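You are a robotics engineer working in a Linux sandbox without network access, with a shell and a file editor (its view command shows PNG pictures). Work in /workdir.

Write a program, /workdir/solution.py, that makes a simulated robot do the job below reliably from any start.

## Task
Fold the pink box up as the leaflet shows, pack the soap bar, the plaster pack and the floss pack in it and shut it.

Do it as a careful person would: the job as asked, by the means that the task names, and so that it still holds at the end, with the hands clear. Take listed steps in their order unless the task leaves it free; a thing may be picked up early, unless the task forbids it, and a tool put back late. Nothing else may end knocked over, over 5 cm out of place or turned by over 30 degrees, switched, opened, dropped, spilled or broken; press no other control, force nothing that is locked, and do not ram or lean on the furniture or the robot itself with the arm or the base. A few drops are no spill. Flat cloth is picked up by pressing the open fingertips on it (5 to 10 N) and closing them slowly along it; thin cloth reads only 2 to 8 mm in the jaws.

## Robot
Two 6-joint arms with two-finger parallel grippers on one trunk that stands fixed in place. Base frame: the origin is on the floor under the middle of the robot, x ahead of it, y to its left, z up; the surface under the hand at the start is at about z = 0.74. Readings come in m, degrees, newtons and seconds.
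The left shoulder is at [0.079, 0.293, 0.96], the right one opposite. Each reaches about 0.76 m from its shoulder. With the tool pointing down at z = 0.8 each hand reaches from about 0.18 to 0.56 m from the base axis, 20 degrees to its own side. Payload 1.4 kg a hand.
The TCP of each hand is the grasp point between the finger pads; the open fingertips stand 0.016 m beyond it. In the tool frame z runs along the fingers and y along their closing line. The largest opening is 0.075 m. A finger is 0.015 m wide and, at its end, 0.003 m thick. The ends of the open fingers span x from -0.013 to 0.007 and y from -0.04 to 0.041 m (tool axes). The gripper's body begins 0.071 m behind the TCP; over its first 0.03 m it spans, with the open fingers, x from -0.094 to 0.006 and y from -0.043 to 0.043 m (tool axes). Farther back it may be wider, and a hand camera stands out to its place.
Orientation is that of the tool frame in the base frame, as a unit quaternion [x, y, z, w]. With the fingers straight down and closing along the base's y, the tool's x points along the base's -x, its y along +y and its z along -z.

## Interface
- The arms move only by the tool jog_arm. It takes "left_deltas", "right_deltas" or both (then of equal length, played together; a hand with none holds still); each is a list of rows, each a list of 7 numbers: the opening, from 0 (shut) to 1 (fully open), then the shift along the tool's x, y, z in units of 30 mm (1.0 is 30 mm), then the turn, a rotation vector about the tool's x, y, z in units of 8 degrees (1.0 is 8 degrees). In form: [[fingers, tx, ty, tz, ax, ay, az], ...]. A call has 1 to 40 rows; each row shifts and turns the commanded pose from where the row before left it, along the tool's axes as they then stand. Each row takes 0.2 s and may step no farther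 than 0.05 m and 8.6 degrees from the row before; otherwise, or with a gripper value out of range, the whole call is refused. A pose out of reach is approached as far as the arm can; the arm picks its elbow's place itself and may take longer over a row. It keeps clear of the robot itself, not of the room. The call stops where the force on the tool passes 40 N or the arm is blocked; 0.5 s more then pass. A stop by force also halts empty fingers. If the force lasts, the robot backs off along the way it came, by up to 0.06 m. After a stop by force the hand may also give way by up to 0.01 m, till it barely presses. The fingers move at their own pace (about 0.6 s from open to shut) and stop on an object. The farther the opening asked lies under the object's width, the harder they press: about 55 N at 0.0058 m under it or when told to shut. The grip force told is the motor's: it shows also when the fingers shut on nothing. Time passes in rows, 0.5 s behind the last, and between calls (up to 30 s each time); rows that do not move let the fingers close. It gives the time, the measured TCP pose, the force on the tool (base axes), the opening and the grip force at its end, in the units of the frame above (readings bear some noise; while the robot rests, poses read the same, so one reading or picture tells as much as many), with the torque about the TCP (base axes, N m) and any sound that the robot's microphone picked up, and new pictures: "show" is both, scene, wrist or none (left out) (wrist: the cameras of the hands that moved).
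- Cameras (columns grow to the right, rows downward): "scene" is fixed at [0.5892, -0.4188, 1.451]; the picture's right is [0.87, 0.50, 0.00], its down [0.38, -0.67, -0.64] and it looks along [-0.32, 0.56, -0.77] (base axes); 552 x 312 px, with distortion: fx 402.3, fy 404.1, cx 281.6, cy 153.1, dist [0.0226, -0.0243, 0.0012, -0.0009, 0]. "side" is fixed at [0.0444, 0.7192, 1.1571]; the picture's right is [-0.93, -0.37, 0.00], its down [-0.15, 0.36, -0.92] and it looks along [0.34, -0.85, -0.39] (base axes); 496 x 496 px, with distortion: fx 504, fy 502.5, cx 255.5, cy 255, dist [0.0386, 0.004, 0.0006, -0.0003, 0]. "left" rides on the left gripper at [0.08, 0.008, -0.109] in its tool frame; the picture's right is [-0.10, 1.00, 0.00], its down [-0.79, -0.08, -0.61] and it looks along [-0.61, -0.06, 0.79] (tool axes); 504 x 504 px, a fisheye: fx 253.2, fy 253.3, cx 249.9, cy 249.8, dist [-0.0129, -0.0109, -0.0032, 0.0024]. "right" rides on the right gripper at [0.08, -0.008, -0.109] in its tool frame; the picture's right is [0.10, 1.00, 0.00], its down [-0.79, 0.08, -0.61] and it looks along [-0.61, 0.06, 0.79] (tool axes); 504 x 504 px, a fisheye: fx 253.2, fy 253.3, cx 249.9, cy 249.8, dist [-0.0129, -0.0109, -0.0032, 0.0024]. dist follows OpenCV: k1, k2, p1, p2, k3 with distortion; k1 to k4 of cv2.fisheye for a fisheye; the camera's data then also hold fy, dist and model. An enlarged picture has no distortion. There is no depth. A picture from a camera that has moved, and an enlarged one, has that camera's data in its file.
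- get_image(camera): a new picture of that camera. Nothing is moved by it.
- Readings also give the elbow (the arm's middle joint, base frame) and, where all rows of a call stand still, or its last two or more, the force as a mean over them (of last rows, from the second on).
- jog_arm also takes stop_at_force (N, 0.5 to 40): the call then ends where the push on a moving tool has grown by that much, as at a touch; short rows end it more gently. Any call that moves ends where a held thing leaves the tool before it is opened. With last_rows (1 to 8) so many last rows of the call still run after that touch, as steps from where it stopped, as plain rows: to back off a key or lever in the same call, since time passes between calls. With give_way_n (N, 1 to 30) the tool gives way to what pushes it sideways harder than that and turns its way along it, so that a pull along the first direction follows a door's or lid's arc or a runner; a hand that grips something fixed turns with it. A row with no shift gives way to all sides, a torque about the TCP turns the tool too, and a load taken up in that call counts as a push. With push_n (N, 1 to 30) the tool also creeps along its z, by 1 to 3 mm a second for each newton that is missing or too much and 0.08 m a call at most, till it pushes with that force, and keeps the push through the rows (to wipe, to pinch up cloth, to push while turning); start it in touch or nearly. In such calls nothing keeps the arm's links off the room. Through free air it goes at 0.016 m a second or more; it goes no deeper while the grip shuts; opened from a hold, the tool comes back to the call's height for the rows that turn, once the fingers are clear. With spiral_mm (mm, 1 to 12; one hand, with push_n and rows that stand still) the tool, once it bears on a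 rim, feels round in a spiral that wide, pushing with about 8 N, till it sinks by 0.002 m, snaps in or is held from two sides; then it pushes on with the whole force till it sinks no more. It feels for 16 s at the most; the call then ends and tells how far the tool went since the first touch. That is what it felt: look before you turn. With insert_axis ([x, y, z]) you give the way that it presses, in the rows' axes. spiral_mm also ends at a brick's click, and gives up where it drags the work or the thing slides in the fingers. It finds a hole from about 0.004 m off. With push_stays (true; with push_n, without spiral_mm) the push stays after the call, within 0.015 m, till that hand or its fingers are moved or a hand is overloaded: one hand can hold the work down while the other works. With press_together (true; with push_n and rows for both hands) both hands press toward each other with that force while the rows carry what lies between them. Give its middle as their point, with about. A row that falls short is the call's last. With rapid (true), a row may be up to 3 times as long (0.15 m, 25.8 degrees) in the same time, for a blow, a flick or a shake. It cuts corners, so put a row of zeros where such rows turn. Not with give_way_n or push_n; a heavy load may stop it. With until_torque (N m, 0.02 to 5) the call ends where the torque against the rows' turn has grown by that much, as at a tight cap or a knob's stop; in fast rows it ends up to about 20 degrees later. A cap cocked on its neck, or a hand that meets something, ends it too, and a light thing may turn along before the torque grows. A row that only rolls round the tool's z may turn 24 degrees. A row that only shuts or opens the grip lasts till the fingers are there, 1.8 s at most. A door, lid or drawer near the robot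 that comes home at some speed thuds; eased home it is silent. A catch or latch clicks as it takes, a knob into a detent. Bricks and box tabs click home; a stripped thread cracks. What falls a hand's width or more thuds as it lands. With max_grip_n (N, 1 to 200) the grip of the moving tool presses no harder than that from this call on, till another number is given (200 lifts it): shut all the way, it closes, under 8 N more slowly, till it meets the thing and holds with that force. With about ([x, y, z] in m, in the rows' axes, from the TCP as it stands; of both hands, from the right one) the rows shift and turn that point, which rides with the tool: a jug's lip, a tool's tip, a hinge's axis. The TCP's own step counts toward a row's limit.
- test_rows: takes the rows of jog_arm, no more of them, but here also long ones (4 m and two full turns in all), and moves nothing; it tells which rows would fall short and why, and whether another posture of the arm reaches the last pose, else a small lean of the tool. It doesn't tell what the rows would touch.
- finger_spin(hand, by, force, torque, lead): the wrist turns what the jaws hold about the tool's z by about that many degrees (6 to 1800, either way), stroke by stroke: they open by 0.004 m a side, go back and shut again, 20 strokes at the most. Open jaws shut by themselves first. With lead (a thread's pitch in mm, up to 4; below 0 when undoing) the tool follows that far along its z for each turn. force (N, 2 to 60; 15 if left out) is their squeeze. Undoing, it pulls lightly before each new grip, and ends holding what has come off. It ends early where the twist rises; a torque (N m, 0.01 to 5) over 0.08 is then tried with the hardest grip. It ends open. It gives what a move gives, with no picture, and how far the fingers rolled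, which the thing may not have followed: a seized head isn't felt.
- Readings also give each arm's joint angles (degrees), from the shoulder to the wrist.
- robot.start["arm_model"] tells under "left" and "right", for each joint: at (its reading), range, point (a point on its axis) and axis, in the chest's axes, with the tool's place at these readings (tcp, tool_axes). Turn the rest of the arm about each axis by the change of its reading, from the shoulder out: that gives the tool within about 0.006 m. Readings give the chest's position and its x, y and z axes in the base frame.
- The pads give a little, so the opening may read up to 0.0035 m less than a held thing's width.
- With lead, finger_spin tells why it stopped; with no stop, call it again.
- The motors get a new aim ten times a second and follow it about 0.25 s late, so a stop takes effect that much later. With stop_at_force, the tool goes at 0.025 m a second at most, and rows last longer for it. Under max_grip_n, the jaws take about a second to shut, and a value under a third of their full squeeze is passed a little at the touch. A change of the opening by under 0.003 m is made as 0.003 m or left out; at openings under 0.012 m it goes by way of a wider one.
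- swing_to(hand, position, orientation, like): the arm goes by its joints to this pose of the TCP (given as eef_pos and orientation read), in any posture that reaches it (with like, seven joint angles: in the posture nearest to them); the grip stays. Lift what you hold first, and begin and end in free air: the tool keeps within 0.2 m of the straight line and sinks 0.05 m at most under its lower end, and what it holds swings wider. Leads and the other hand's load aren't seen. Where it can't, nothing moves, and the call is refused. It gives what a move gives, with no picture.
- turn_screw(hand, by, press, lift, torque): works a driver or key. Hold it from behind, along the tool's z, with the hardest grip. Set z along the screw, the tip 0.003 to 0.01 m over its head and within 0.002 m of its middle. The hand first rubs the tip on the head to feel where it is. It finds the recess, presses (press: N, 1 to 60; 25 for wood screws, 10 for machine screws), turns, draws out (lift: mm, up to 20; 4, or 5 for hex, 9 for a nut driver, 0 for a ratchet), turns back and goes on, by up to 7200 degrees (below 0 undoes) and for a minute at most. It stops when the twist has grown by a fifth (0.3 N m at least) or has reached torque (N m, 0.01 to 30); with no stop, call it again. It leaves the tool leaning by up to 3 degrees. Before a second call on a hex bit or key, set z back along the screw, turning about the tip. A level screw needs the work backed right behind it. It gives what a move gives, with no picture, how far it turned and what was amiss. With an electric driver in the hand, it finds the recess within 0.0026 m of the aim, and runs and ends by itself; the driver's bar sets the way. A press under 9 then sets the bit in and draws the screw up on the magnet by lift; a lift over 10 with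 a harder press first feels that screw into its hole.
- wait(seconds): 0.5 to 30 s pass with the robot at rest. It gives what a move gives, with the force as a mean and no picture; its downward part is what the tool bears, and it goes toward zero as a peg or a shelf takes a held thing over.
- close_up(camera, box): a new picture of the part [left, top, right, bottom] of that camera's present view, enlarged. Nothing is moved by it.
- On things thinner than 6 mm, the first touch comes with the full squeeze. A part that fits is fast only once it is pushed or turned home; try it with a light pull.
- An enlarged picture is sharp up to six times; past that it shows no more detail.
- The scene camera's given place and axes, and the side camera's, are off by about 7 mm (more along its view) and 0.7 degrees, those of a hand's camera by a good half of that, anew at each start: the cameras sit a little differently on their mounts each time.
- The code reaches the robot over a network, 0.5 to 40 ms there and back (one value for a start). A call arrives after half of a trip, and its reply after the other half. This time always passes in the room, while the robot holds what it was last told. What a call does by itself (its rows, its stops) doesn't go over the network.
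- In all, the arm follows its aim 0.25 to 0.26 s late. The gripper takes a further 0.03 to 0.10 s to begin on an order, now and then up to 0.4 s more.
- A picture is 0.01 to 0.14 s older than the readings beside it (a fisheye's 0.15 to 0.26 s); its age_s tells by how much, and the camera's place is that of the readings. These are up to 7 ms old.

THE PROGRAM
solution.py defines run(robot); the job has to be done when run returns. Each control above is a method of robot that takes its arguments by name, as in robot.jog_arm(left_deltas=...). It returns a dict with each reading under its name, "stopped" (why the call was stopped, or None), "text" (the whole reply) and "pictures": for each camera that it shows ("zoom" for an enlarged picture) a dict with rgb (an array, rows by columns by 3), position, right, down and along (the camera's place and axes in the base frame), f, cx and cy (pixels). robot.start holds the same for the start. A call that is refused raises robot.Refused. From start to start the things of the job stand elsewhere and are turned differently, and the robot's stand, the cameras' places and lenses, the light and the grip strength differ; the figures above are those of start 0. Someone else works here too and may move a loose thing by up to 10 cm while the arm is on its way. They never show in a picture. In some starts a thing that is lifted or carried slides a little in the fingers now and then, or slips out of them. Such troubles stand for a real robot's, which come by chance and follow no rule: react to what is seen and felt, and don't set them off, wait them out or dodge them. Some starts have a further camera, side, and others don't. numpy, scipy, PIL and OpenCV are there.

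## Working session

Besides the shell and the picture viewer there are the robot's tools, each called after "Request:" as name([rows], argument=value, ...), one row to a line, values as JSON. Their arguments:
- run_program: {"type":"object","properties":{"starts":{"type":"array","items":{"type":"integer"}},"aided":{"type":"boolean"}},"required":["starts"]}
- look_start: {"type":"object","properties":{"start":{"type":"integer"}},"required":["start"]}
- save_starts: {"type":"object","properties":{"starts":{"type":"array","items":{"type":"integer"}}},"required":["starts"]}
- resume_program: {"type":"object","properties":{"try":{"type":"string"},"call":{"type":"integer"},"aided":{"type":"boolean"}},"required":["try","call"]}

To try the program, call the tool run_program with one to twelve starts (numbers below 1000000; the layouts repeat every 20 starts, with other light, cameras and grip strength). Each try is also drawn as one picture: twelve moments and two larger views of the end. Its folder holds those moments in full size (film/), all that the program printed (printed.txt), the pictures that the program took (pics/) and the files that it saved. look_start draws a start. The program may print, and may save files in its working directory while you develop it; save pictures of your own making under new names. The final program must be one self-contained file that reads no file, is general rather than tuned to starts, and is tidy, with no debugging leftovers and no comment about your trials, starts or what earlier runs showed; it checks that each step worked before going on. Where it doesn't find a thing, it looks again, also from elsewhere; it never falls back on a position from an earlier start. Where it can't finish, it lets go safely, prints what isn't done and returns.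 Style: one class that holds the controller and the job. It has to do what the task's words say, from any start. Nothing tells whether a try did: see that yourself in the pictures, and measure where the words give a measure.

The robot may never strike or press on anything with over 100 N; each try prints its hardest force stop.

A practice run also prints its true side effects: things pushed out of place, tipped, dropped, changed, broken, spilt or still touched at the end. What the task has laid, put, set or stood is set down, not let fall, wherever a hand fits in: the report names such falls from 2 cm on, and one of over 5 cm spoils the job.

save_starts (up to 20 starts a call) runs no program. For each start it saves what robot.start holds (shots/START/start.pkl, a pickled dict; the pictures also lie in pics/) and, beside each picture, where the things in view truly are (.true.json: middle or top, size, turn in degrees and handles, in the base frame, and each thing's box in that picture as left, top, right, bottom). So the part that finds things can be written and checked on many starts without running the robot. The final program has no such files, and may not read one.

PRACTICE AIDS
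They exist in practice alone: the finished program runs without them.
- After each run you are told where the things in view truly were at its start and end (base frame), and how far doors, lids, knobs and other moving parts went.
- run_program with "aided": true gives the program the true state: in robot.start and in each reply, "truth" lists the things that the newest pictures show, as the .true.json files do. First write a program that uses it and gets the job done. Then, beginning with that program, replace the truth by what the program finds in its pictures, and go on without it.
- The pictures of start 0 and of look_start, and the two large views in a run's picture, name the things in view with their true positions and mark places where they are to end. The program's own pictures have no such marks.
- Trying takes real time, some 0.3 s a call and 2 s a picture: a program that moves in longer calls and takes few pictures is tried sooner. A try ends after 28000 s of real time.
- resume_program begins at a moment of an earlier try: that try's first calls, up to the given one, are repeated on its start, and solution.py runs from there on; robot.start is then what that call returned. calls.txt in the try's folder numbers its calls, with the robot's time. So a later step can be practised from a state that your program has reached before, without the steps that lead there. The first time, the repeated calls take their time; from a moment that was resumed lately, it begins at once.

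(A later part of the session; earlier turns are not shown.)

View /tmp/end103.png

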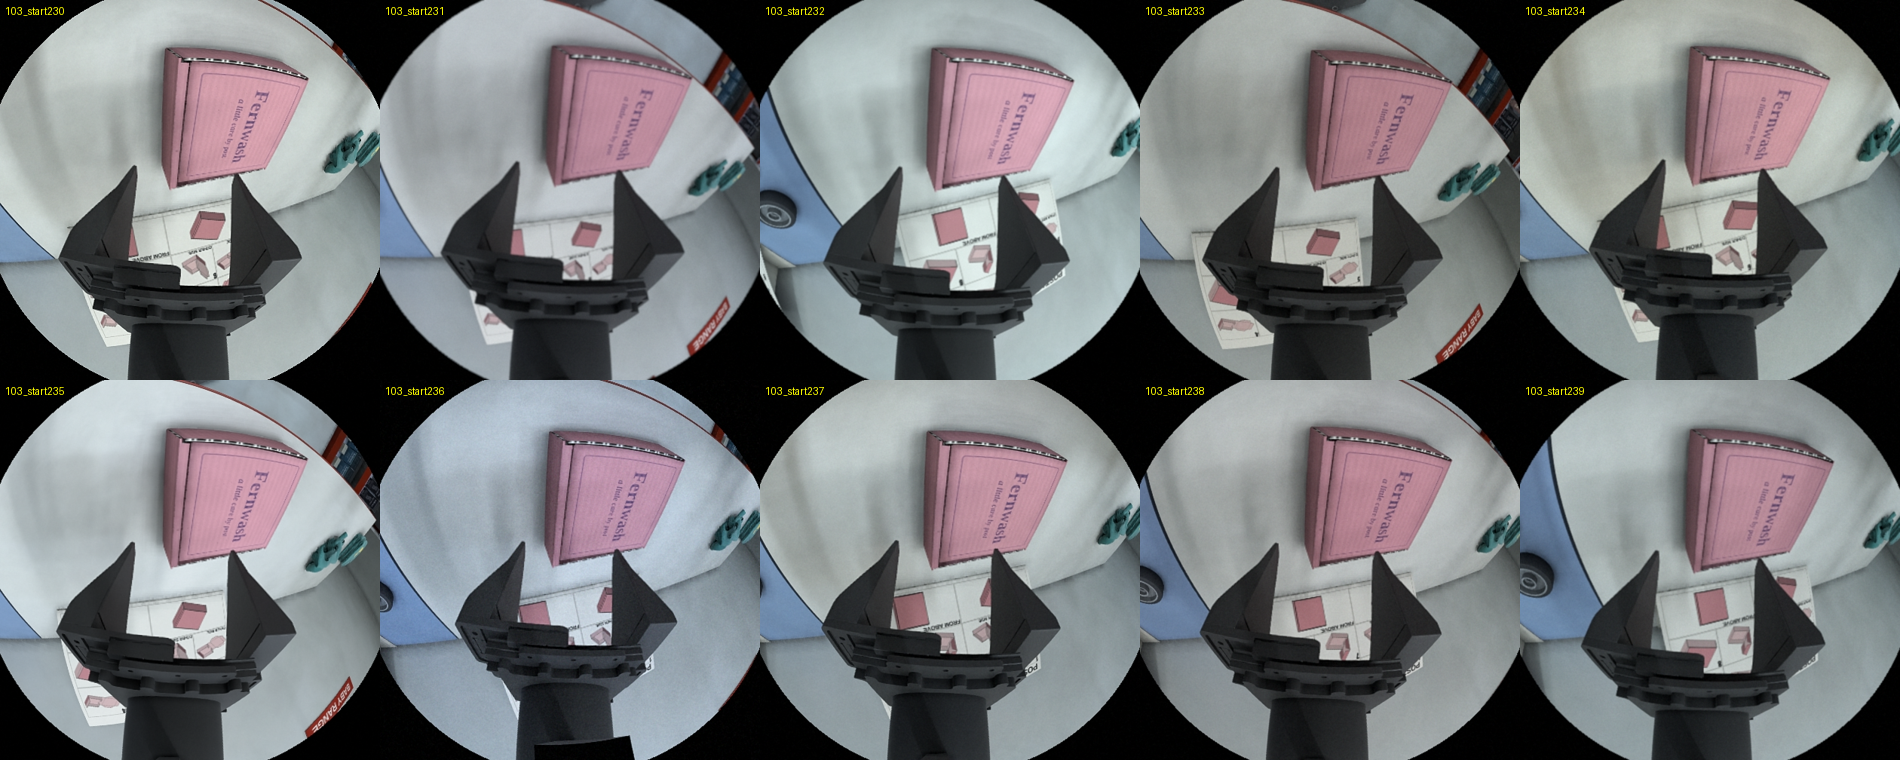

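Request:
run_program(starts=[220,221,222,223,224,225,226,227,228,229])

```text
start 220: the program ran to its end; ended at 1056 s after 687 calls; force stops 1, the hardest at 40 N; side effects: none; picture: runs/104_start220/film.png
truly, at the start (base frame, m): pink box middle [0.306, -0.026, 0.741], turned 0.0 degrees; soap bar middle [0.489, 0.173, 0.75], turned 87.0 degrees; pink box inside top [0.306, -0.024, 0.743], turned 0.0 degrees; plaster pack middle [0.505, -0.013, 0.749], turned -90.0 degrees; floss pack middle [0.5, -0.121, 0.749], turned -112.0 degrees; pink box back wall middle [0.305, 0.081, 0.741], turned to -0.0 degrees (shut 90.0, open 0.0); pink box lid middle [0.305, 0.182, 0.741], turned to 0.0 degrees (shut 90.0, open 0.0); pink box right lid wing middle [0.406, 0.185, 0.741], turned to 0.0 degrees (shut 90.0, open 0.0); pink box left lid wing middle [0.204, 0.184, 0.741], turned to 0.0 degrees (shut 90.0, open 0.0); pink box right back ear middle [0.416, 0.081, 0.741], turned to 0.0 degrees (shut 90.0, open 0.0); pink box left back ear middle [0.194, 0.079, 0.741], turned to 0.0 degrees (shut 90.0, open 0.0); pink box front wall middle [0.307, -0.132, 0.741], turned to -0.0 degrees (shut 90.0, open 0.0); pink box wall top middle [0.307, -0.16, 0.741], turned to -0.0 degrees (shut 90.0, open 0.0); pink box lid flap middle [0.304, 0.278, 0.741], turned to 0.0 degrees (shut 90.0, open 0.0); pink box inner wall middle [0.307, -0.187, 0.741], turned to 0.0 degrees (shut 90.0, open 0.0); pink box right front ear middle [0.418, -0.132, 0.741], turned to -0.0 degrees (shut 90.0, open 0.0)
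truly, at the end (base frame, m): pink box middle [0.33, -0.055, 0.741], turned 2.0 degrees; soap bar middle [0.327, -0.015, 0.753], turned -179.0 degrees; pink box inside top [0.33, -0.053, 0.743], turned 2.0 degrees; plaster pack middle [0.297, -0.084, 0.752], turned -178.0 degrees; floss pack middle [0.368, -0.081, 0.752], turned -178.0 degrees; thread guard middle [0.237, -0.387, 0.762], turned 0.0 degrees; thread guard middle [0.323, -0.387, 0.756], turned 0.0 degrees; thread guard middle [0.237, -0.473, 0.762], turned 0.0 degrees; guard board middle [0.28, -0.43, 0.752], turned -90.0 degrees; thread guard middle [0.323, -0.473, 0.756], turned 0.0 degrees; spare wheel middle [0.44, -0.37, 0.752], turned 0.0 degrees; spare wheel middle [0.44, -0.495, 0.752], turned 0.0 degrees; pink box wall top middle [0.332, -0.133, 0.791], turned to 80.2 degrees (shut 90.0, open 0.0); pink box left front ear middle [0.275, -0.135, 0.766], turned to 89.6 degrees (shut 90.0, open 0.0); pink box front wall middle [0.332, -0.137, 0.766], turned to 89.5 degrees (shut 90.0, open 0.0); pink box inner wall middle [0.332, -0.13, 0.768], turned to 98.8 degrees (shut 90.0, open 0.0)
truly, parts that move: pink box back wall turns from 90 (shut) to 0 (open) degrees: -0 at the start, -1.7 to 90.7 on the way, 87.6 at the end; pink box lid turns from 90 (shut) to 0 (open) degrees: 0 at the start, -0.6 to 94.9 on the way, 94.9 at the end; pink box right lid wing turns from 90 (shut) to 0 (open) degrees: 0 at the start, 0 to 156.4 on the way, 91.3 at the end; pink box left lid wing turns from 90 (shut) to 0 (open) degrees: 0 at the start, 0 to 152.9 on the way, 89.2 at the end; pink box right back ear turns from 90 (shut) to 0 (open) degrees: 0 at the start, -2.3 to 165.7 on the way, 89.4 at the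 end; pink box left back ear turns from 90 (shut) to 0 (open) degrees: 0 at the start, -5.9 to 160.2 on the way, 89.7 at the end; pink box front wall turns from 90 (shut) to 0 (open) degrees: -0 at the start, -0.1 to 90.5 on the way, 89.5 at the end; pink box wall top turns from 90 (shut) to 0 (open) degrees: -0 at the start, -0.5 to 80.4 on the way, 80.2 at the end
The box is folded, packed and shut.

start 221: the program ran to its end; ended at 342 s after 213 calls; force stops 0; side effects: none; picture: runs/104_start221/film.png
truly, at the start (base frame, m): pink box middle [0.3, 0.032, 0.741], turned 161.0 degrees; soap bar middle [0.501, 0.209, 0.75], turned -96.0 degrees; pink box inside top [0.299, 0.03, 0.743], turned 161.0 degrees; plaster pack middle [0.493, -0.046, 0.749], turned -54.0 degrees; floss pack middle [0.444, -0.157, 0.749], turned -81.0 degrees; thread guard middle [0.323, -0.473, 0.756], turned 0.0 degrees; pink box inner wall middle [0.352, 0.185, 0.741], turned to 0.0 degrees (shut 90.0, open 0.0); pink box wall top middle [0.343, 0.159, 0.741], turned to -0.0 degrees (shut 90.0, open 0.0); thread guard middle [0.237, -0.473, 0.762], turned 0.0 degrees; pink box front wall middle [0.334, 0.132, 0.741], turned to -0.0 degrees (shut 90.0, open 0.0); spare wheel middle [0.44, -0.495, 0.752], turned 0.0 degrees; guard board middle [0.28, -0.43, 0.752], turned -90.0 degrees; thread guard middle [0.323, -0.387, 0.756], turned 0.0 degrees; pink box right front ear middle [0.229, 0.169, 0.741], turned to -0.0 degrees (shut 90.0, open 0.0); thread guard middle [0.237, -0.387, 0.762], turned 0.0 degrees; pink box left front ear middle [0.439, 0.098, 0.741], turned to -0.0 degrees (shut 90.0, open 0.0)
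truly, at the end (base frame, m): pink box middle [0.293, 0.032, 0.742], turned 162.0 degrees; soap bar middle [0.501, 0.209, 0.75], turned -96.0 degrees; pink box inside top [0.292, 0.03, 0.743], turned 162.0 degrees; plaster pack middle [0.493, -0.046, 0.749], turned -54.0 degrees; floss pack middle [0.444, -0.09, 0.749], turned -81.0 degrees; thread guard middle [0.323, -0.387, 0.756], turned 0.0 degrees; thread guard middle [0.237, -0.387, 0.762], turned 0.0 degrees; guard board middle [0.28, -0.43, 0.752], turned -90.0 degrees; thread guard middle [0.323, -0.473, 0.756], turned 0.0 degrees; thread guard middle [0.237, -0.473, 0.762], turned 0.0 degrees; spare wheel middle [0.44, -0.37, 0.752], turned 0.0 degrees; pink box lid flap middle [0.2, -0.257, 0.741], turned to 0.0 degrees (shut 90.0, open 0.0); spare wheel middle [0.44, -0.495, 0.752], turned 0.0 degrees; pink box left lid wing middle [0.325, -0.199, 0.742], turned to 0.0 degrees (shut 90.0, open 0.0); pink box inner wall middle [0.342, 0.186, 0.742], turned to -0.0 degrees (shut 90.0, open 0.0); pink box wall top middle [0.334, 0.159, 0.742], turned to 0.0 degrees (shut 90.0, open 0.0)
truly, parts that move: pink box inner wall turns from 90 (shut) to 0 (open) degrees: 0 at the start, 0 to 0 on the way, -0 at the end; pink box wall top turns from 90 (shut) to 0 (open) degrees: -0 at the start, -0 to -0 on the way, 0 at the end; pink box front wall turns from 90 (shut) to 0 (open) degrees: -0 at the start, -0 to 0.1 on the way, 0 at the end; pink box right front ear turns from 90 (shut) to 0 (open) degrees: -0 at the start, -0 to -0 on the way, 0 at the end; pink box left front ear turns from 90 (shut) to 0 (open) degrees: -0 at the start, -2.3 to -0 on the way, -1.4 at the end; pink box lid flap turns from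 90 (shut) to 0 (open) degrees: 0 at the start, 0 to 0 on the way, 0 at the end; pink box left lid wing turns from 90 (shut) to 0 (open) degrees: 0 at the start, 0 to 0 on the way, 0 at the end; pink box left side turns from 90 (shut) to 0 (open) degrees: -0 at the start, -0 to 135.5 on the way, 79.2 at the end
Mishap: the floss pack is out of reach.
Mishap: the floss pack is out of reach.
Mishap: the floss pack is out of reach.
Mishap: the floss pack is out of reach.
Mishap: the floss pack is out of reach.
Not done: fold the sides up; fold the ears in; roll the front wall; raise the back wall; fold the lid's wings and flap in; pack the things; shut the lid.

start 222: the program ran to its end; ended at 1059 s after 671 calls; force stops 0; side effects: none; picture: runs/104_start222/film.png
truly, at the start (base frame, m): pink box middle [0.304, -0.175, 0.741], turned 6.0 degrees; soap bar middle [0.504, 0.048, 0.75], turned -94.0 degrees; pink box inside top [0.304, -0.174, 0.743], turned 6.0 degrees; plaster pack middle [0.5, -0.296, 0.749], turned 111.0 degrees; floss pack middle [0.489, -0.121, 0.749], turned -79.0 degrees; pink box lid middle [0.284, 0.031, 0.741], turned to 0.0 degrees (shut 90.0, open 0.0); pink box wall top middle [0.317, -0.309, 0.741], turned to -0.0 degrees (shut 90.0, open 0.0); pink box front wall middle [0.315, -0.281, 0.741], turned to -0.0 degrees (shut 90.0, open 0.0); pink box inner wall middle [0.32, -0.336, 0.741], turned to 0.0 degrees (shut 90.0, open 0.0); pink box right front ear middle [0.425, -0.271, 0.741], turned to -0.0 degrees (shut 90.0, open 0.0); pink box left lid wing middle [0.184, 0.024, 0.741], turned to 0.0 degrees (shut 90.0, open 0.0); pink box back wall middle [0.294, -0.07, 0.741], turned to -0.0 degrees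 (shut 90.0, open 0.0); pink box lid flap middle [0.275, 0.127, 0.741], turned to 0.0 degrees (shut 90.0, open 0.0); pink box right lid wing middle [0.384, 0.044, 0.741], turned to 0.0 degrees (shut 90.0, open 0.0); pink box left back ear middle [0.184, -0.081, 0.741], turned to 0.0 degrees (shut 90.0, open 0.0); pink box right side middle [0.415, -0.165, 0.741], turned to 0.0 degrees (shut 90.0, open 0.0)
truly, at the end (base frame, m): pink box middle [0.339, -0.042, 0.741], turned 4.0 degrees; soap bar middle [0.333, -0.002, 0.753], turned 4.0 degrees; pink box inside top [0.339, -0.04, 0.743], turned 4.0 degrees; plaster pack middle [0.307, -0.072, 0.752], turned -176.0 degrees; floss pack middle [0.376, -0.067, 0.752], turned -175.0 degrees; thread guard middle [0.323, -0.487, 0.756], turned 0.0 degrees; thread guard middle [0.237, -0.487, 0.762], turned 0.0 degrees; guard board middle [0.28, -0.53, 0.752], turned -90.0 degrees; spare wheel middle [0.44, -0.47, 0.752], turned 0.0 degrees; thread guard middle [0.323, -0.573, 0.756], turned 0.0 degrees; thread guard middle [0.237, -0.573, 0.762], turned 0.0 degrees; teal t-shirt middle [0.395, 0.563, 0.762], its own corners (two of the hem, then the upper outer ends) [[0.339, 0.517, 0.756], [0.342, 0.549, 0.741], [0.398, 0.534, 0.741], [0.341, 0.666, 0.741]], the middle of its top edge [0.429, 0.578, 0.744], 23% lying open; pink box wall top middle [0.345, -0.12, 0.791], turned to 81.1 degrees (shut 90.0, open 0.0); pink box left front ear middle [0.288, -0.124, 0.766], turned to 89.6 degrees (shut 90.0, open 0.0); spare wheel middle [0.44, -0.595, 0.752], turned 0.0 degrees; pink box front wall middle [0.345, -0.123, 0.766], turned to 89.5 degrees (shut 90.0, open 0.0)
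truly, parts that move: pink box lid turns from 90 (shut) to 0 (open) degrees: 0 at the start, -10 to 94.9 on the way, 94.9 at the end; pink box wall top turns from 90 (shut) to 0 (open) degrees: -0 at the start, -0.6 to 81.7 on the way, 81.1 at the end; pink box front wall turns from 90 (shut) to 0 (open) degrees: -0 at the start, -0.1 to 90.7 on the way, 89.5 at the end; pink box inner wall turns from 90 (shut) to 0 (open) degrees: 0 at the start, 0 to 126.7 on the way, 97.9 at the end; pink box right front ear turns from 90 (shut) to 0 (open) degrees: -0 at the start, -4.2 to 165.7 on the way, 89.6 at the end; pink box left lid wing turns from 90 (shut) to 0 (open) degrees: 0 at the start, 0 to 155.1 on the way, 90.5 at the end; pink box back wall turns from 90 (shut) to 0 (open) degrees: -0 at the start, -1.7 to 90.7 on the way, 87.6 at the end; pink box lid flap turns from 90 (shut) to 0 (open) degrees: 0 at the start, -8 to 108.1 on the way, 84.9 at the end
The box is folded, packed and shut.

start 223: the program ran to its end; ended at 1163 s after 745 calls; force stops 0; side effects: none; picture: runs/104_start223/film.png
truly, at the start (base frame, m): pink box middle [0.285, 0.048, 0.741], turned -9.0 degrees; soap bar middle [0.502, 0.144, 0.75], turned -87.0 degrees; pink box inside top [0.286, 0.05, 0.743], turned -9.0 degrees; plaster pack middle [0.475, -0.045, 0.749], turned -83.0 degrees; floss pack middle [0.43, -0.157, 0.749], turned -116.0 degrees; pink box back wall middle [0.302, 0.153, 0.741], turned to -0.0 degrees (shut 90.0, open 0.0); pink box inner wall middle [0.26, -0.111, 0.741], turned to 0.0 degrees (shut 90.0, open 0.0); pink box wall top middle [0.264, -0.084, 0.741], turned to -0.0 degrees (shut 90.0, open 0.0); pink box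 front wall middle [0.269, -0.057, 0.741], turned to -0.0 degrees (shut 90.0, open 0.0); pink box right front ear middle [0.378, -0.075, 0.741], turned to -0.0 degrees (shut 90.0, open 0.0); pink box right back ear middle [0.411, 0.135, 0.741], turned to 0.0 degrees (shut 90.0, open 0.0); pink box left back ear middle [0.192, 0.17, 0.741], turned to 0.0 degrees (shut 90.0, open 0.0); pink box lid middle [0.318, 0.253, 0.741], turned to 0.0 degrees (shut 90.0, open 0.0); pink box right side middle [0.395, 0.031, 0.741], turned to 0.0 degrees (shut 90.0, open 0.0); pink box left side middle [0.175, 0.066, 0.741], turned to 0.0 degrees (shut 90.0, open 0.0); pink box right lid wing middle [0.418, 0.24, 0.741], turned to 0.0 degrees (shut 90.0, open 0.0)
truly, at the end (base frame, m): pink box middle [0.335, -0.049, 0.741], turned 1.0 degrees; soap bar middle [0.328, -0.006, 0.753], turned 0.0 degrees; pink box inside top [0.335, -0.047, 0.743], turned 1.0 degrees; plaster pack middle [0.3, -0.079, 0.752], turned -179.0 degrees; floss pack middle [0.373, -0.078, 0.752], turned -89.0 degrees; thread guard middle [0.237, -0.387, 0.762], turned 0.0 degrees; thread guard middle [0.323, -0.387, 0.756], turned 0.0 degrees; guard board middle [0.28, -0.43, 0.752], turned -90.0 degrees; thread guard middle [0.237, -0.473, 0.762], turned 0.0 degrees; thread guard middle [0.323, -0.473, 0.756], turned 0.0 degrees; spare wheel middle [0.44, -0.37, 0.752], turned 0.0 degrees; spare wheel middle [0.44, -0.495, 0.752], turned 0.0 degrees; pink box wall top middle [0.336, -0.128, 0.791], turned to 81.0 degrees (shut 90.0, open 0.0); pink box left front ear middle [0.279, -0.128, 0.766], turned to 89.6 degrees (shut 90.0, open 0.0); pink box front wall middle [0.336, -0.131, 0.766], turned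 to 89.5 degrees (shut 90.0, open 0.0); pink box inner wall middle [0.336, -0.124, 0.767], turned to 98.1 degrees (shut 90.0, open 0.0)
truly, parts that move: pink box back wall turns from 90 (shut) to 0 (open) degrees: -0 at the start, -1.7 to 90.7 on the way, 87.6 at the end; pink box inner wall turns from 90 (shut) to 0 (open) degrees: 0 at the start, -0.1 to 126.4 on the way, 98.1 at the end; pink box wall top turns from 90 (shut) to 0 (open) degrees: -0 at the start, -0.3 to 81.7 on the way, 81 at the end; pink box front wall turns from 90 (shut) to 0 (open) degrees: -0 at the start, -0.1 to 90.6 on the way, 89.5 at the end; pink box right front ear turns from 90 (shut) to 0 (open) degrees: -0 at the start, -3.8 to 163.4 on the way, 89.6 at the end; pink box right back ear turns from 90 (shut) to 0 (open) degrees: 0 at the start, -3.8 to 165.9 on the way, 89.4 at the end; pink box left back ear turns from 90 (shut) to 0 (open) degrees: 0 at the start, -5.5 to 164.3 on the way, 89.7 at the end; pink box lid turns from 90 (shut) to 0 (open) degrees: 0 at the start, -6.5 to 94.9 on the way, 94.9 at the end
The box is folded, packed and shut.

start 224: the program ran to its end; ended at 1191 s after 705 calls; force stops 0; side effects: none; picture: runs/104_start224/film.png
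truly, at the start (base frame, m): pink box middle [0.481, -0.008, 0.741], turned 10.0 degrees; soap bar middle [0.652, 0.114, 0.75], turned -86.0 degrees; pink box inside top [0.48, -0.007, 0.743], turned 10.0 degrees; plaster pack middle [0.661, 0.0, 0.749], turned -90.0 degrees; floss pack middle [0.661, -0.11, 0.749], turned -88.0 degrees; pink box left back ear middle [0.354, 0.077, 0.741], turned to 0.0 degrees (shut 90.0, open 0.0); pink box left lid wing middle [0.346, 0.182, 0.741], turned to 0.0 degrees (shut 90.0, open 0.0); pink box back wall middle [0.463, 0.096, 0.741], turned to -0.0 degrees (shut 90.0, open 0.0); pink box lid middle [0.446, 0.196, 0.741], turned to 0.0 degrees (shut 90.0, open 0.0); pink box left side middle [0.371, -0.027, 0.741], turned to 0.0 degrees (shut 90.0, open 0.0); pink box left front ear middle [0.389, -0.133, 0.741], turned to -0.0 degrees (shut 90.0, open 0.0); pink box lid flap middle [0.43, 0.291, 0.741], turned to 0.0 degrees (shut 90.0, open 0.0); pink box right lid wing middle [0.545, 0.216, 0.741], turned to 0.0 degrees (shut 90.0, open 0.0); pink box front wall middle [0.499, -0.113, 0.741], turned to -0.0 degrees (shut 90.0, open 0.0); pink box right back ear middle [0.572, 0.115, 0.741], turned to 0.0 degrees (shut 90.0, open 0.0); pink box wall top middle [0.503, -0.141, 0.741], turned to -0.0 degrees (shut 90.0, open 0.0)
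truly, at the end (base frame, m): pink box middle [0.408, -0.049, 0.741], turned 11.0 degrees; soap bar middle [0.399, -0.006, 0.753], turned 11.0 degrees; pink box inside top [0.407, -0.047, 0.743], turned 11.0 degrees; plaster pack middle [0.379, -0.075, 0.752], turned 11.0 degrees; floss pack middle [0.449, -0.068, 0.752], turned -77.0 degrees; thread guard middle [0.387, -0.437, 0.762], turned 0.0 degrees; thread guard middle [0.387, -0.523, 0.762], turned 0.0 degrees; guard board middle [0.43, -0.48, 0.752], turned -90.0 degrees; thread guard middle [0.473, -0.437, 0.756], turned 0.0 degrees; thread guard middle [0.473, -0.523, 0.756], turned 0.0 degrees; pink box wall top middle [0.423, -0.126, 0.791], turned to 81.9 degrees (shut 90.0, open 0.0); pink box front wall middle [0.424, -0.129, 0.766], turned to 89.5 degrees (shut 90.0, open 0.0); pink box inner wall middle [0.422, -0.122, 0.767], turned to 97.2 degrees (shut 90.0, open 0.0); pink box lid flap middle [0.421, -0.118, 0.764], turned to 84.8 degrees (shut 90.0, open 0.0); spare wheel middle [0.59, -0.42, 0.752], turned 0.0 degrees; pink box left side middle [0.323, -0.066, 0.766], turned to 89.7 degrees (shut 90.0, open 0.0)
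truly, parts that move: pink box left back ear turns from 90 (shut) to 0 (open) degrees: 0 at the start, -5.1 to 163.7 on the way, 89.7 at the end; pink box left lid wing turns from 90 (shut) to 0 (open) degrees: 0 at the start, 0 to 154.8 on the way, 90.2 at the end; pink box back wall turns from 90 (shut) to 0 (open) degrees: -0 at the start, -1.5 to 90.6 on the way, 87.6 at the end; pink box lid turns from 90 (shut) to 0 (open) degrees: 0 at the start, -7.9 to 94.9 on the way, 94.9 at the end; pink box left side turns from 90 (shut) to 0 (open) degrees: 0 at the start, 0 to 137 on the way, 89.7 at the end; pink box left front ear turns from 90 (shut) to 0 (open) degrees: -0 at the start, -5.1 to 164.4 on the way, 89.6 at the end; pink box lid flap turns from 90 (shut) to 0 (open) degrees: 0 at the start, -11.9 to 108 on the way, 84.8 at the end; pink box right lid wing turns from 90 (shut) to 0 (open) degrees: 0 at the start, 0 to 156.6 on the way, 91.3 at the end
The box is folded, packed and shut.

start 225: the program ran to its end; ended at 1076 s after 683 calls; force stops 1, the hardest at 40 N; side effects: none; picture: runs/104_start225/film.png
truly, at the start (base frame, m): pink box middle [0.329, -0.015, 0.741], turned 7.0 degrees; soap bar middle [0.549, 0.208, 0.75], turned 98.0 degrees; pink box inside top [0.329, -0.014, 0.743], turned 7.0 degrees; plaster pack middle [0.529, 0.059, 0.749], turned -75.0 degrees; floss pack middle [0.548, -0.097, 0.749], turned -102.0 degrees; pink box inner wall middle [0.349, -0.176, 0.741], turned to 0.0 degrees (shut 90.0, open 0.0); pink box wall top middle [0.345, -0.149, 0.741], turned to -0.0 degrees (shut 90.0, open 0.0); pink box right lid wing middle [0.403, 0.206, 0.741], turned to 0.0 degrees (shut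 90.0, open 0.0); pink box front wall middle [0.342, -0.121, 0.741], turned to -0.0 degrees (shut 90.0, open 0.0); pink box lid middle [0.304, 0.19, 0.741], turned to 0.0 degrees (shut 90.0, open 0.0); pink box lid flap middle [0.292, 0.286, 0.741], turned to 0.0 degrees (shut 90.0, open 0.0); pink box right front ear middle [0.452, -0.109, 0.741], turned to -0.0 degrees (shut 90.0, open 0.0); pink box left front ear middle [0.232, -0.136, 0.741], turned to -0.0 degrees (shut 90.0, open 0.0); pink box right back ear middle [0.426, 0.103, 0.741], turned to 0.0 degrees (shut 90.0, open 0.0); pink box back wall middle [0.316, 0.09, 0.741], turned to -0.0 degrees (shut 90.0, open 0.0); pink box left lid wing middle [0.203, 0.181, 0.741], turned to 0.0 degrees (shut 90.0, open 0.0)
truly, at the end (base frame, m): pink box middle [0.365, -0.05, 0.741], turned 4.0 degrees; soap bar middle [0.36, -0.01, 0.753], turned -175.0 degrees; pink box inside top [0.365, -0.049, 0.743], turned 4.0 degrees; plaster pack middle [0.331, -0.077, 0.752], turned 4.0 degrees; floss pack middle [0.402, -0.077, 0.752], turned -176.0 degrees; thread guard middle [0.287, -0.437, 0.762], turned 0.0 degrees; thread guard middle [0.373, -0.437, 0.756], turned 0.0 degrees; guard board middle [0.33, -0.48, 0.752], turned -90.0 degrees; thread guard middle [0.287, -0.523, 0.762], turned 0.0 degrees; thread guard middle [0.373, -0.523, 0.756], turned 0.0 degrees; spare wheel middle [0.49, -0.42, 0.752], turned 0.0 degrees; pink box wall top middle [0.37, -0.129, 0.791], turned to 80.4 degrees (shut 90.0, open 0.0); spare wheel middle [0.49, -0.545, 0.752], turned 0.0 degrees; pink box left front ear middle [0.313, -0.132, 0.766], turned to 89.6 degrees (shut 90.0, open 0.0); teal t-shirt middle [0.445,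 0.613, 0.762], its own corners (two of the hem, then the upper outer ends) [[0.389, 0.567, 0.756], [0.392, 0.599, 0.741], [0.448, 0.584, 0.741], [0.391, 0.716, 0.741]], the middle of its top edge [0.479, 0.628, 0.744], 23% lying open; pink box front wall middle [0.37, -0.132, 0.766], turned to 89.5 degrees (shut 90.0, open 0.0)
truly, parts that move: pink box inner wall turns from 90 (shut) to 0 (open) degrees: 0 at the start, -0.2 to 126.6 on the way, 98.7 at the end; pink box wall top turns from 90 (shut) to 0 (open) degrees: -0 at the start, -0.4 to 81.1 on the way, 80.4 at the end; pink box right lid wing turns from 90 (shut) to 0 (open) degrees: 0 at the start, 0 to 156.4 on the way, 91.6 at the end; pink box front wall turns from 90 (shut) to 0 (open) degrees: -0 at the start, -0.1 to 90.6 on the way, 89.5 at the end; pink box lid turns from 90 (shut) to 0 (open) degrees: 0 at the start, -7.4 to 94.9 on the way, 94.9 at the end; pink box lid flap turns from 90 (shut) to 0 (open) degrees: 0 at the start, -13.2 to 108.5 on the way, 84.9 at the end; pink box right front ear turns from 90 (shut) to 0 (open) degrees: -0 at the start, -2.3 to 160.8 on the way, 89.6 at the end; pink box left front ear turns from 90 (shut) to 0 (open) degrees: -0 at the start, -4.8 to 164.6 on the way, 89.6 at the end
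The box is folded, packed and shut.

start 226: the program ran to its end; ended at 1118 s after 708 calls; force stops 0; side effects: none; picture: runs/104_start226/film.png
truly, at the start (base frame, m): pink box middle [0.288, 0.081, 0.741], turned 23.0 degrees; soap bar middle [0.502, 0.191, 0.75], turned -96.0 degrees; pink box inside top [0.287, 0.083, 0.743], turned 23.0 degrees; plaster pack middle [0.505, 0.039, 0.749], turned -98.0 degrees; floss pack middle [0.453, -0.12, 0.749], turned -66.0 degrees; pink box left front ear middle [0.229, -0.061, 0.741], turned to -0.0 degrees (shut 90.0, open 0.0); pink box wall top middle [0.341, -0.042, 0.741], turned to -0.0 degrees (shut 90.0, open 0.0); pink box front wall middle [0.33, -0.016, 0.741], turned to -0.0 degrees (shut 90.0, open 0.0); pink box inner wall middle [0.352, -0.067, 0.741], turned to -0.0 degrees (shut 90.0, open 0.0); pink box left side middle [0.186, 0.037, 0.741], turned to 0.0 degrees (shut 90.0, open 0.0); pink box right back ear middle [0.347, 0.222, 0.741], turned to 0.0 degrees (shut 90.0, open 0.0); pink box right lid wing middle [0.297, 0.315, 0.741], turned to 0.0 degrees (shut 90.0, open 0.0); pink box back wall middle [0.245, 0.179, 0.741], turned to -0.0 degrees (shut 90.0, open 0.0); pink box lid middle [0.205, 0.271, 0.741], turned to -0.0 degrees (shut 90.0, open 0.0); pink box right front ear middle [0.432, 0.027, 0.741], turned to -0.0 degrees (shut 90.0, open 0.0); pink box right side middle [0.39, 0.126, 0.741], turned to 0.0 degrees (shut 90.0, open 0.0)
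truly, at the end (base frame, m): pink box middle [0.34, -0.045, 0.741], turned 2.0 degrees; soap bar middle [0.334, -0.003, 0.753], turned 3.0 degrees; pink box inside top [0.34, -0.043, 0.743], turned 2.0 degrees; plaster pack middle [0.307, -0.071, 0.752], turned 2.0 degrees; floss pack middle [0.377, -0.072, 0.752], turned -177.0 degrees; thread guard middle [0.323, -0.387, 0.756], turned 0.0 degrees; thread guard middle [0.237, -0.387, 0.762], turned 0.0 degrees; thread guard middle [0.323, -0.473, 0.756], turned 0.0 degrees; guard board middle [0.28, -0.43, 0.752], turned -90.0 degrees; thread guard middle [0.237, -0.473, 0.762], turned 0.0 degrees; spare wheel middle [0.44, -0.37, 0.752], turned 0.0 degrees; spare wheel middle [0.44, -0.495, 0.752], turned 0.0 degrees; pink box wall top middle [0.344, -0.123, 0.791], turned to 79.4 degrees (shut 90.0, open 0.0); pink box left front ear middle [0.286, -0.125, 0.766], turned to 89.6 degrees (shut 90.0, open 0.0); pink box front wall middle [0.344, -0.126, 0.766], turned to 89.5 degrees (shut 90.0, open 0.0); pink box inner wall middle [0.343, -0.119, 0.768], turned to 99.6 degrees (shut 90.0, open 0.0)
truly, parts that move: pink box left front ear turns from 90 (shut) to 0 (open) degrees: -0 at the start, -5.1 to 164.4 on the way, 89.6 at the end; pink box wall top turns from 90 (shut) to 0 (open) degrees: -0 at the start, -0.4 to 80.4 on the way, 79.4 at the end; pink box front wall turns from 90 (shut) to 0 (open) degrees: -0 at the start, -0.1 to 90.8 on the way, 89.5 at the end; pink box inner wall turns from 90 (shut) to 0 (open) degrees: -0 at the start, -0 to 126.4 on the way, 99.6 at the end; pink box left side turns from 90 (shut) to 0 (open) degrees: 0 at the start, 0 to 137 on the way, 89.7 at the end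; pink box right back ear turns from 90 (shut) to 0 (open) degrees: 0 at the start, -2 to 163 on the way, 89.5 at the end; pink box right lid wing turns from 90 (shut) to 0 (open) degrees: 0 at the start, -0.1 to 156.4 on the way, 91.1 at the end; pink box back wall turns from 90 (shut) to 0 (open) degrees: -0 at the start, -1.6 to 90.7 on the way, 87.6 at the end
The box is folded, packed and shut.

start 227: the program ran to its end; ended at 1091 s after 704 calls; force stops 0; side effects: none; picture: runs/104_start227/film.png
truly, at the start (base frame, m): pink box middle [0.272, 0.03, 0.741], turned 17.0 degrees; soap bar middle [0.498, 0.164, 0.75], turned -96.0 degrees; pink box inside top [0.272, 0.031, 0.743], turned 17.0 degrees; plaster pack middle [0.497, 0.064, 0.749], turned -101.0 degrees; floss pack middle [0.455, -0.178, 0.749], turned -124.0 degrees; pink box right back ear middle [0.347, 0.164, 0.741], turned to 0.0 degrees (shut 90.0, open 0.0); pink box inner wall middle [0.32, -0.125, 0.741], turned to -0.0 degrees (shut 90.0, open 0.0); pink box wall top middle [0.312, -0.098, 0.741], turned to -0.0 degrees (shut 90.0, open 0.0); pink box front wall middle [0.304, -0.072, 0.741], turned to -0.0 degrees (shut 90.0, open 0.0); pink box right lid wing middle [0.306, 0.261, 0.741], turned to 0.0 degrees (shut 90.0, open 0.0); pink box right side middle [0.378, 0.063, 0.741], turned to 0.0 degrees (shut 90.0, open 0.0); pink box back wall middle [0.24, 0.131, 0.741], turned to -0.0 degrees (shut 90.0, open 0.0); pink box right front ear middle [0.41, -0.04, 0.741], turned to -0.0 degrees (shut 90.0, open 0.0); pink box lid middle [0.21, 0.227, 0.741], turned to -0.0 degrees (shut 90.0, open 0.0); pink box left front ear middle [0.198, -0.106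, 0.741], turned to -0.0 degrees (shut 90.0, open 0.0); thread guard middle [0.323, -0.387, 0.756], turned 0.0 degrees
truly, at the end (base frame, m): pink box middle [0.337, -0.05, 0.741], turned 1.0 degrees; soap bar middle [0.332, -0.009, 0.753], turned 2.0 degrees; pink box inside top [0.337, -0.048, 0.743], turned 1.0 degrees; plaster pack middle [0.304, -0.077, 0.752], turned 2.0 degrees; floss pack middle [0.374, -0.078, 0.752], turned -170.0 degrees; thread guard middle [0.237, -0.387, 0.762], turned 0.0 degrees; thread guard middle [0.323, -0.387, 0.756], turned 0.0 degrees; guard board middle [0.28, -0.43, 0.752], turned -90.0 degrees; thread guard middle [0.237, -0.473, 0.762], turned 0.0 degrees; thread guard middle [0.323, -0.473, 0.756], turned 0.0 degrees; spare wheel middle [0.44, -0.37, 0.752], turned 0.0 degrees; spare wheel middle [0.44, -0.495, 0.752], turned 0.0 degrees; pink box wall top middle [0.339, -0.129, 0.791], turned to 80.5 degrees (shut 90.0, open 0.0); pink box left front ear middle [0.281, -0.13, 0.766], turned to 89.6 degrees (shut 90.0, open 0.0); pink box front wall middle [0.339, -0.132, 0.766], turned to 89.5 degrees (shut 90.0, open 0.0); pink box inner wall middle [0.339, -0.125, 0.767], turned to 98.5 degrees (shut 90.0, open 0.0)
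truly, parts that move: pink box right back ear turns from 90 (shut) to 0 (open) degrees: 0 at the start, -2.2 to 165.6 on the way, 89.4 at the end; pink box inner wall turns from 90 (shut) to 0 (open) degrees: -0 at the start, -0 to 126.4 on the way, 98.5 at the end; pink box wall top turns from 90 (shut) to 0 (open) degrees: -0 at the start, -0.3 to 80.8 on the way, 80.5 at the end; pink box front wall turns from 90 (shut) to 0 (open) degrees: -0 at the start, -0.1 to 90.7 on the way, 89.5 at the end; pink box right lid wing turns from 90 (shut) to 0 (open) degrees: 0 at the start, 0 to 156.1 on the way, 91 at the end; pink box right side turns from 90 (shut) to 0 (open) degrees: 0 at the start, 0 to 135.5 on the way, 89.8 at the end; pink box back wall turns from 90 (shut) to 0 (open) degrees: -0 at the start, -1.6 to 90.7 on the way, 87.6 at the end; pink box right front ear turns from 90 (shut) to 0 (open) degrees: -0 at the start, -2.2 to 165.7 on the way, 89.6 at the end
The box is folded, packed and shut.

start 228: the program ran to its end; ended at 1111 s after 687 calls; force stops 0; side effects: none; picture: runs/104_start228/film.png
truly, at the start (base frame, m): pink box middle [0.388, 0.067, 0.741], turned -7.0 degrees; soap bar middle [0.6, 0.198, 0.75], turned -83.0 degrees; pink box inside top [0.388, 0.069, 0.743], turned -7.0 degrees; plaster pack middle [0.589, 0.036, 0.749], turned -93.0 degrees; floss pack middle [0.52, -0.118, 0.749], turned 55.0 degrees; pink box left back ear middle [0.29, 0.185, 0.741], turned to 0.0 degrees (shut 90.0, open 0.0); pink box inner wall middle [0.37, -0.093, 0.741], turned to 0.0 degrees (shut 90.0, open 0.0); pink box back wall middle [0.4, 0.173, 0.741], turned to -0.0 degrees (shut 90.0, open 0.0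); pink box wall top middle [0.373, -0.066, 0.741], turned to -0.0 degrees (shut 90.0, open 0.0); pink box left lid wing middle [0.312, 0.288, 0.741], turned to 0.0 degrees (shut 90.0, open 0.0); pink box lid middle [0.412, 0.273, 0.741], turned to 0.0 degrees (shut 90.0, open 0.0); pink box front wall middle [0.376, -0.038, 0.741], turned to -0.0 degrees (shut 90.0, open 0.0); pink box left front ear middle [0.265, -0.027, 0.741], turned to -0.0 degrees (shut 90.0, open 0.0); pink box left side middle [0.278, 0.08, 0.741], turned to 0.0 degrees (shut 90.0, open 0.0); pink box right back ear middle [0.51, 0.16, 0.741], turned to 0.0 degrees (shut 90.0, open 0.0); pink box lid flap middle [0.423, 0.369, 0.741], turned to 0.0 degrees (shut 90.0, open 0.0)
truly, at the end (base frame, m): pink box middle [0.365, -0.048, 0.741], turned 4.0 degrees; soap bar middle [0.359, -0.009, 0.753], turned 6.0 degrees; pink box inside top [0.365, -0.047, 0.743], turned 4.0 degrees; plaster pack middle [0.333, -0.076, 0.752], turned 5.0 degrees; floss pack middle [0.402, -0.075, 0.752], turned 4.0 degrees; thread guard middle [0.337, -0.387, 0.762], turned 0.0 degrees; thread guard middle [0.337, -0.473, 0.762], turned 0.0 degrees; guard board middle [0.38, -0.43, 0.752], turned -90.0 degrees; thread guard middle [0.423, -0.387, 0.756], turned 0.0 degrees; thread guard middle [0.423, -0.473, 0.756], turned 0.0 degrees; pink box wall top middle [0.37, -0.127, 0.791], turned to 79.9 degrees (shut 90.0, open 0.0); spare wheel middle [0.54, -0.37, 0.752], turned 0.0 degrees; pink box front wall middle [0.37, -0.13, 0.766], turned to 89.5 degrees (shut 90.0, open 0.0); spare wheel middle [0.54, -0.495, 0.752], turned 0.0 degrees; pink box inner wall middle [0.37, -0.123, 0.768], turned to 99.1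 degrees (shut 90.0, open 0.0); pink box lid flap middle [0.37, -0.118, 0.764], turned to 84.9 degrees (shut 90.0, open 0.0)
truly, parts that move: pink box left back ear turns from 90 (shut) to 0 (open) degrees: 0 at the start, -4.9 to 160.5 on the way, 89.8 at the end; pink box inner wall turns from 90 (shut) to 0 (open) degrees: 0 at the start, 0 to 127.7 on the way, 99.1 at the end; pink box back wall turns from 90 (shut) to 0 (open) degrees: -0 at the start, -1.7 to 90.7 on the way, 87.6 at the end; pink box wall top turns from 90 (shut) to 0 (open) degrees: -0 at the start, -0.5 to 80.6 on the way, 79.9 at the end; pink box left lid wing turns from 90 (shut) to 0 (open) degrees: 0 at the start, 0 to 155 on the way, 90.2 at the end; pink box lid turns from 90 (shut) to 0 (open) degrees: 0 at the start, -10.4 to 94.9 on the way, 94.9 at the end; pink box front wall turns from 90 (shut) to 0 (open) degrees: -0 at the start, -0.1 to 90.6 on the way, 89.5 at the end; pink box left front ear turns from 90 (shut) to 0 (open) degrees: -0 at the start, -4.9 to 163 on the way, 89.6 at the end
The box is folded, packed and shut.

start 229: the program ran to its end; ended at 1128 s after 688 calls; force stops 0; side effects: none; picture: runs/104_start229/film.png
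truly, at the start (base frame, m): pink box middle [0.413, -0.05, 0.741], turned 0.0 degrees; soap bar middle [0.602, 0.194, 0.75], turned -98.0 degrees; pink box inside top [0.413, -0.048, 0.743], turned 0.0 degrees; plaster pack middle [0.596, 0.064, 0.749], turned -96.0 degrees; floss pack middle [0.607, -0.034, 0.749], turned -93.0 degrees; pink box left front ear middle [0.302, -0.158, 0.741], turned to -0.0 degrees (shut 90.0, open 0.0); pink box left side middle [0.302, -0.05, 0.741], turned to 0.0 degrees (shut 90.0, open 0.0); pink box left lid wing middle [0.312, 0.16, 0.741], turned to 0.0 degrees (shut 90.0, open 0.0); pink box front wall middle [0.413, -0.156, 0.741], turned to -0.0 degrees (shut 90.0, open 0.0); pink box left back ear middle [0.302, 0.056, 0.741], turned to 0.0 degrees (shut 90.0, open 0.0); pink box wall top middle [0.413, -0.184, 0.741], turned to -0.0 degrees (shut 90.0, open 0.0); pink box lid middle [0.413, 0.157, 0.741], turned to 0.0 degrees (shut 90.0, open 0.0); pink box inner wall middle [0.413, -0.212, 0.741], turned to 0.0 degrees (shut 90.0, open 0.0); pink box back wall middle [0.413, 0.056, 0.741], turned to -0.0 degrees (shut 90.0, open 0.0); pink box lid flap middle [0.412, 0.254, 0.741], turned to 0.0 degrees (shut 90.0, open 0.0); pink box right front ear middle [0.524, -0.157, 0.741], turned to -0.0 degrees (shut 90.0, open 0.0)
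truly, at the end (base frame, m): pink box middle [0.356, -0.047, 0.741], turned 4.0 degrees; soap bar middle [0.348, -0.005, 0.753], turned -177.0 degrees; pink box inside top [0.356, -0.045, 0.743], turned 4.0 degrees; plaster pack middle [0.322, -0.071, 0.752], turned 3.0 degrees; floss pack middle [0.399, -0.072, 0.752], turned -89.0 degrees; thread guard middle [0.337, -0.387, 0.762], turned 0.0 degrees; thread guard middle [0.337, -0.473, 0.762], turned 0.0 degrees; guard board middle [0.38, -0.43, 0.752], turned -90.0 degrees; thread guard middle [0.423, -0.387, 0.756], turned 0.0 degrees; thread guard middle [0.423, -0.473, 0.756], turned 0.0 degrees; pink box wall top middle [0.361, -0.125, 0.791], turned to 80.4 degrees (shut 90.0, open 0.0); pink box left front ear middle [0.303, -0.129, 0.766], turned to 89.6 degrees (shut 90.0, open 0.0); spare wheel middle [0.54, -0.37, 0.752], turned 0.0 degrees; pink box front wall middle [0.361, -0.129, 0.766], turned to 89.5 degrees (shut 90.0, open 0.0); pink box inner wall middle [0.36, -0.122, 0.767], turned to 98.7 degrees (shut 90.0, open 0.0); spare wheel middle [0.54, -0.495, 0.752], turned 0.0 degrees
truly, parts that move: pink box left front ear turns from 90 (shut) to 0 (open) degrees: -0 at the start, -6 to 166.9 on the way, 89.6 at the end; pink box left side turns from 90 (shut) to 0 (open) degrees: 0 at the start, 0 to 137.4 on the way, 89.7 at the end; pink box left lid wing turns from 90 (shut) to 0 (open) degrees: 0 at the start, 0 to 154.6 on the way, 90 at the end; pink box front wall turns from 90 (shut) to 0 (open) degrees: -0 at the start, -0.1 to 90.6 on the way, 89.5 at the end; pink box left back ear turns from 90 (shut) to 0 (open) degrees: 0 at the start, -5.9 to 165.8 on the way, 89.7 at the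 end; pink box wall top turns from 90 (shut) to 0 (open) degrees: -0 at the start, -0.3 to 80.9 on the way, 80.4 at the end; pink box lid turns from 90 (shut) to 0 (open) degrees: 0 at the start, -6 to 94.9 on the way, 94.9 at the end; pink box inner wall turns from 90 (shut) to 0 (open) degrees: 0 at the start, 0 to 125.6 on the way, 98.7 at the end
The box is folded, packed and shut.
```

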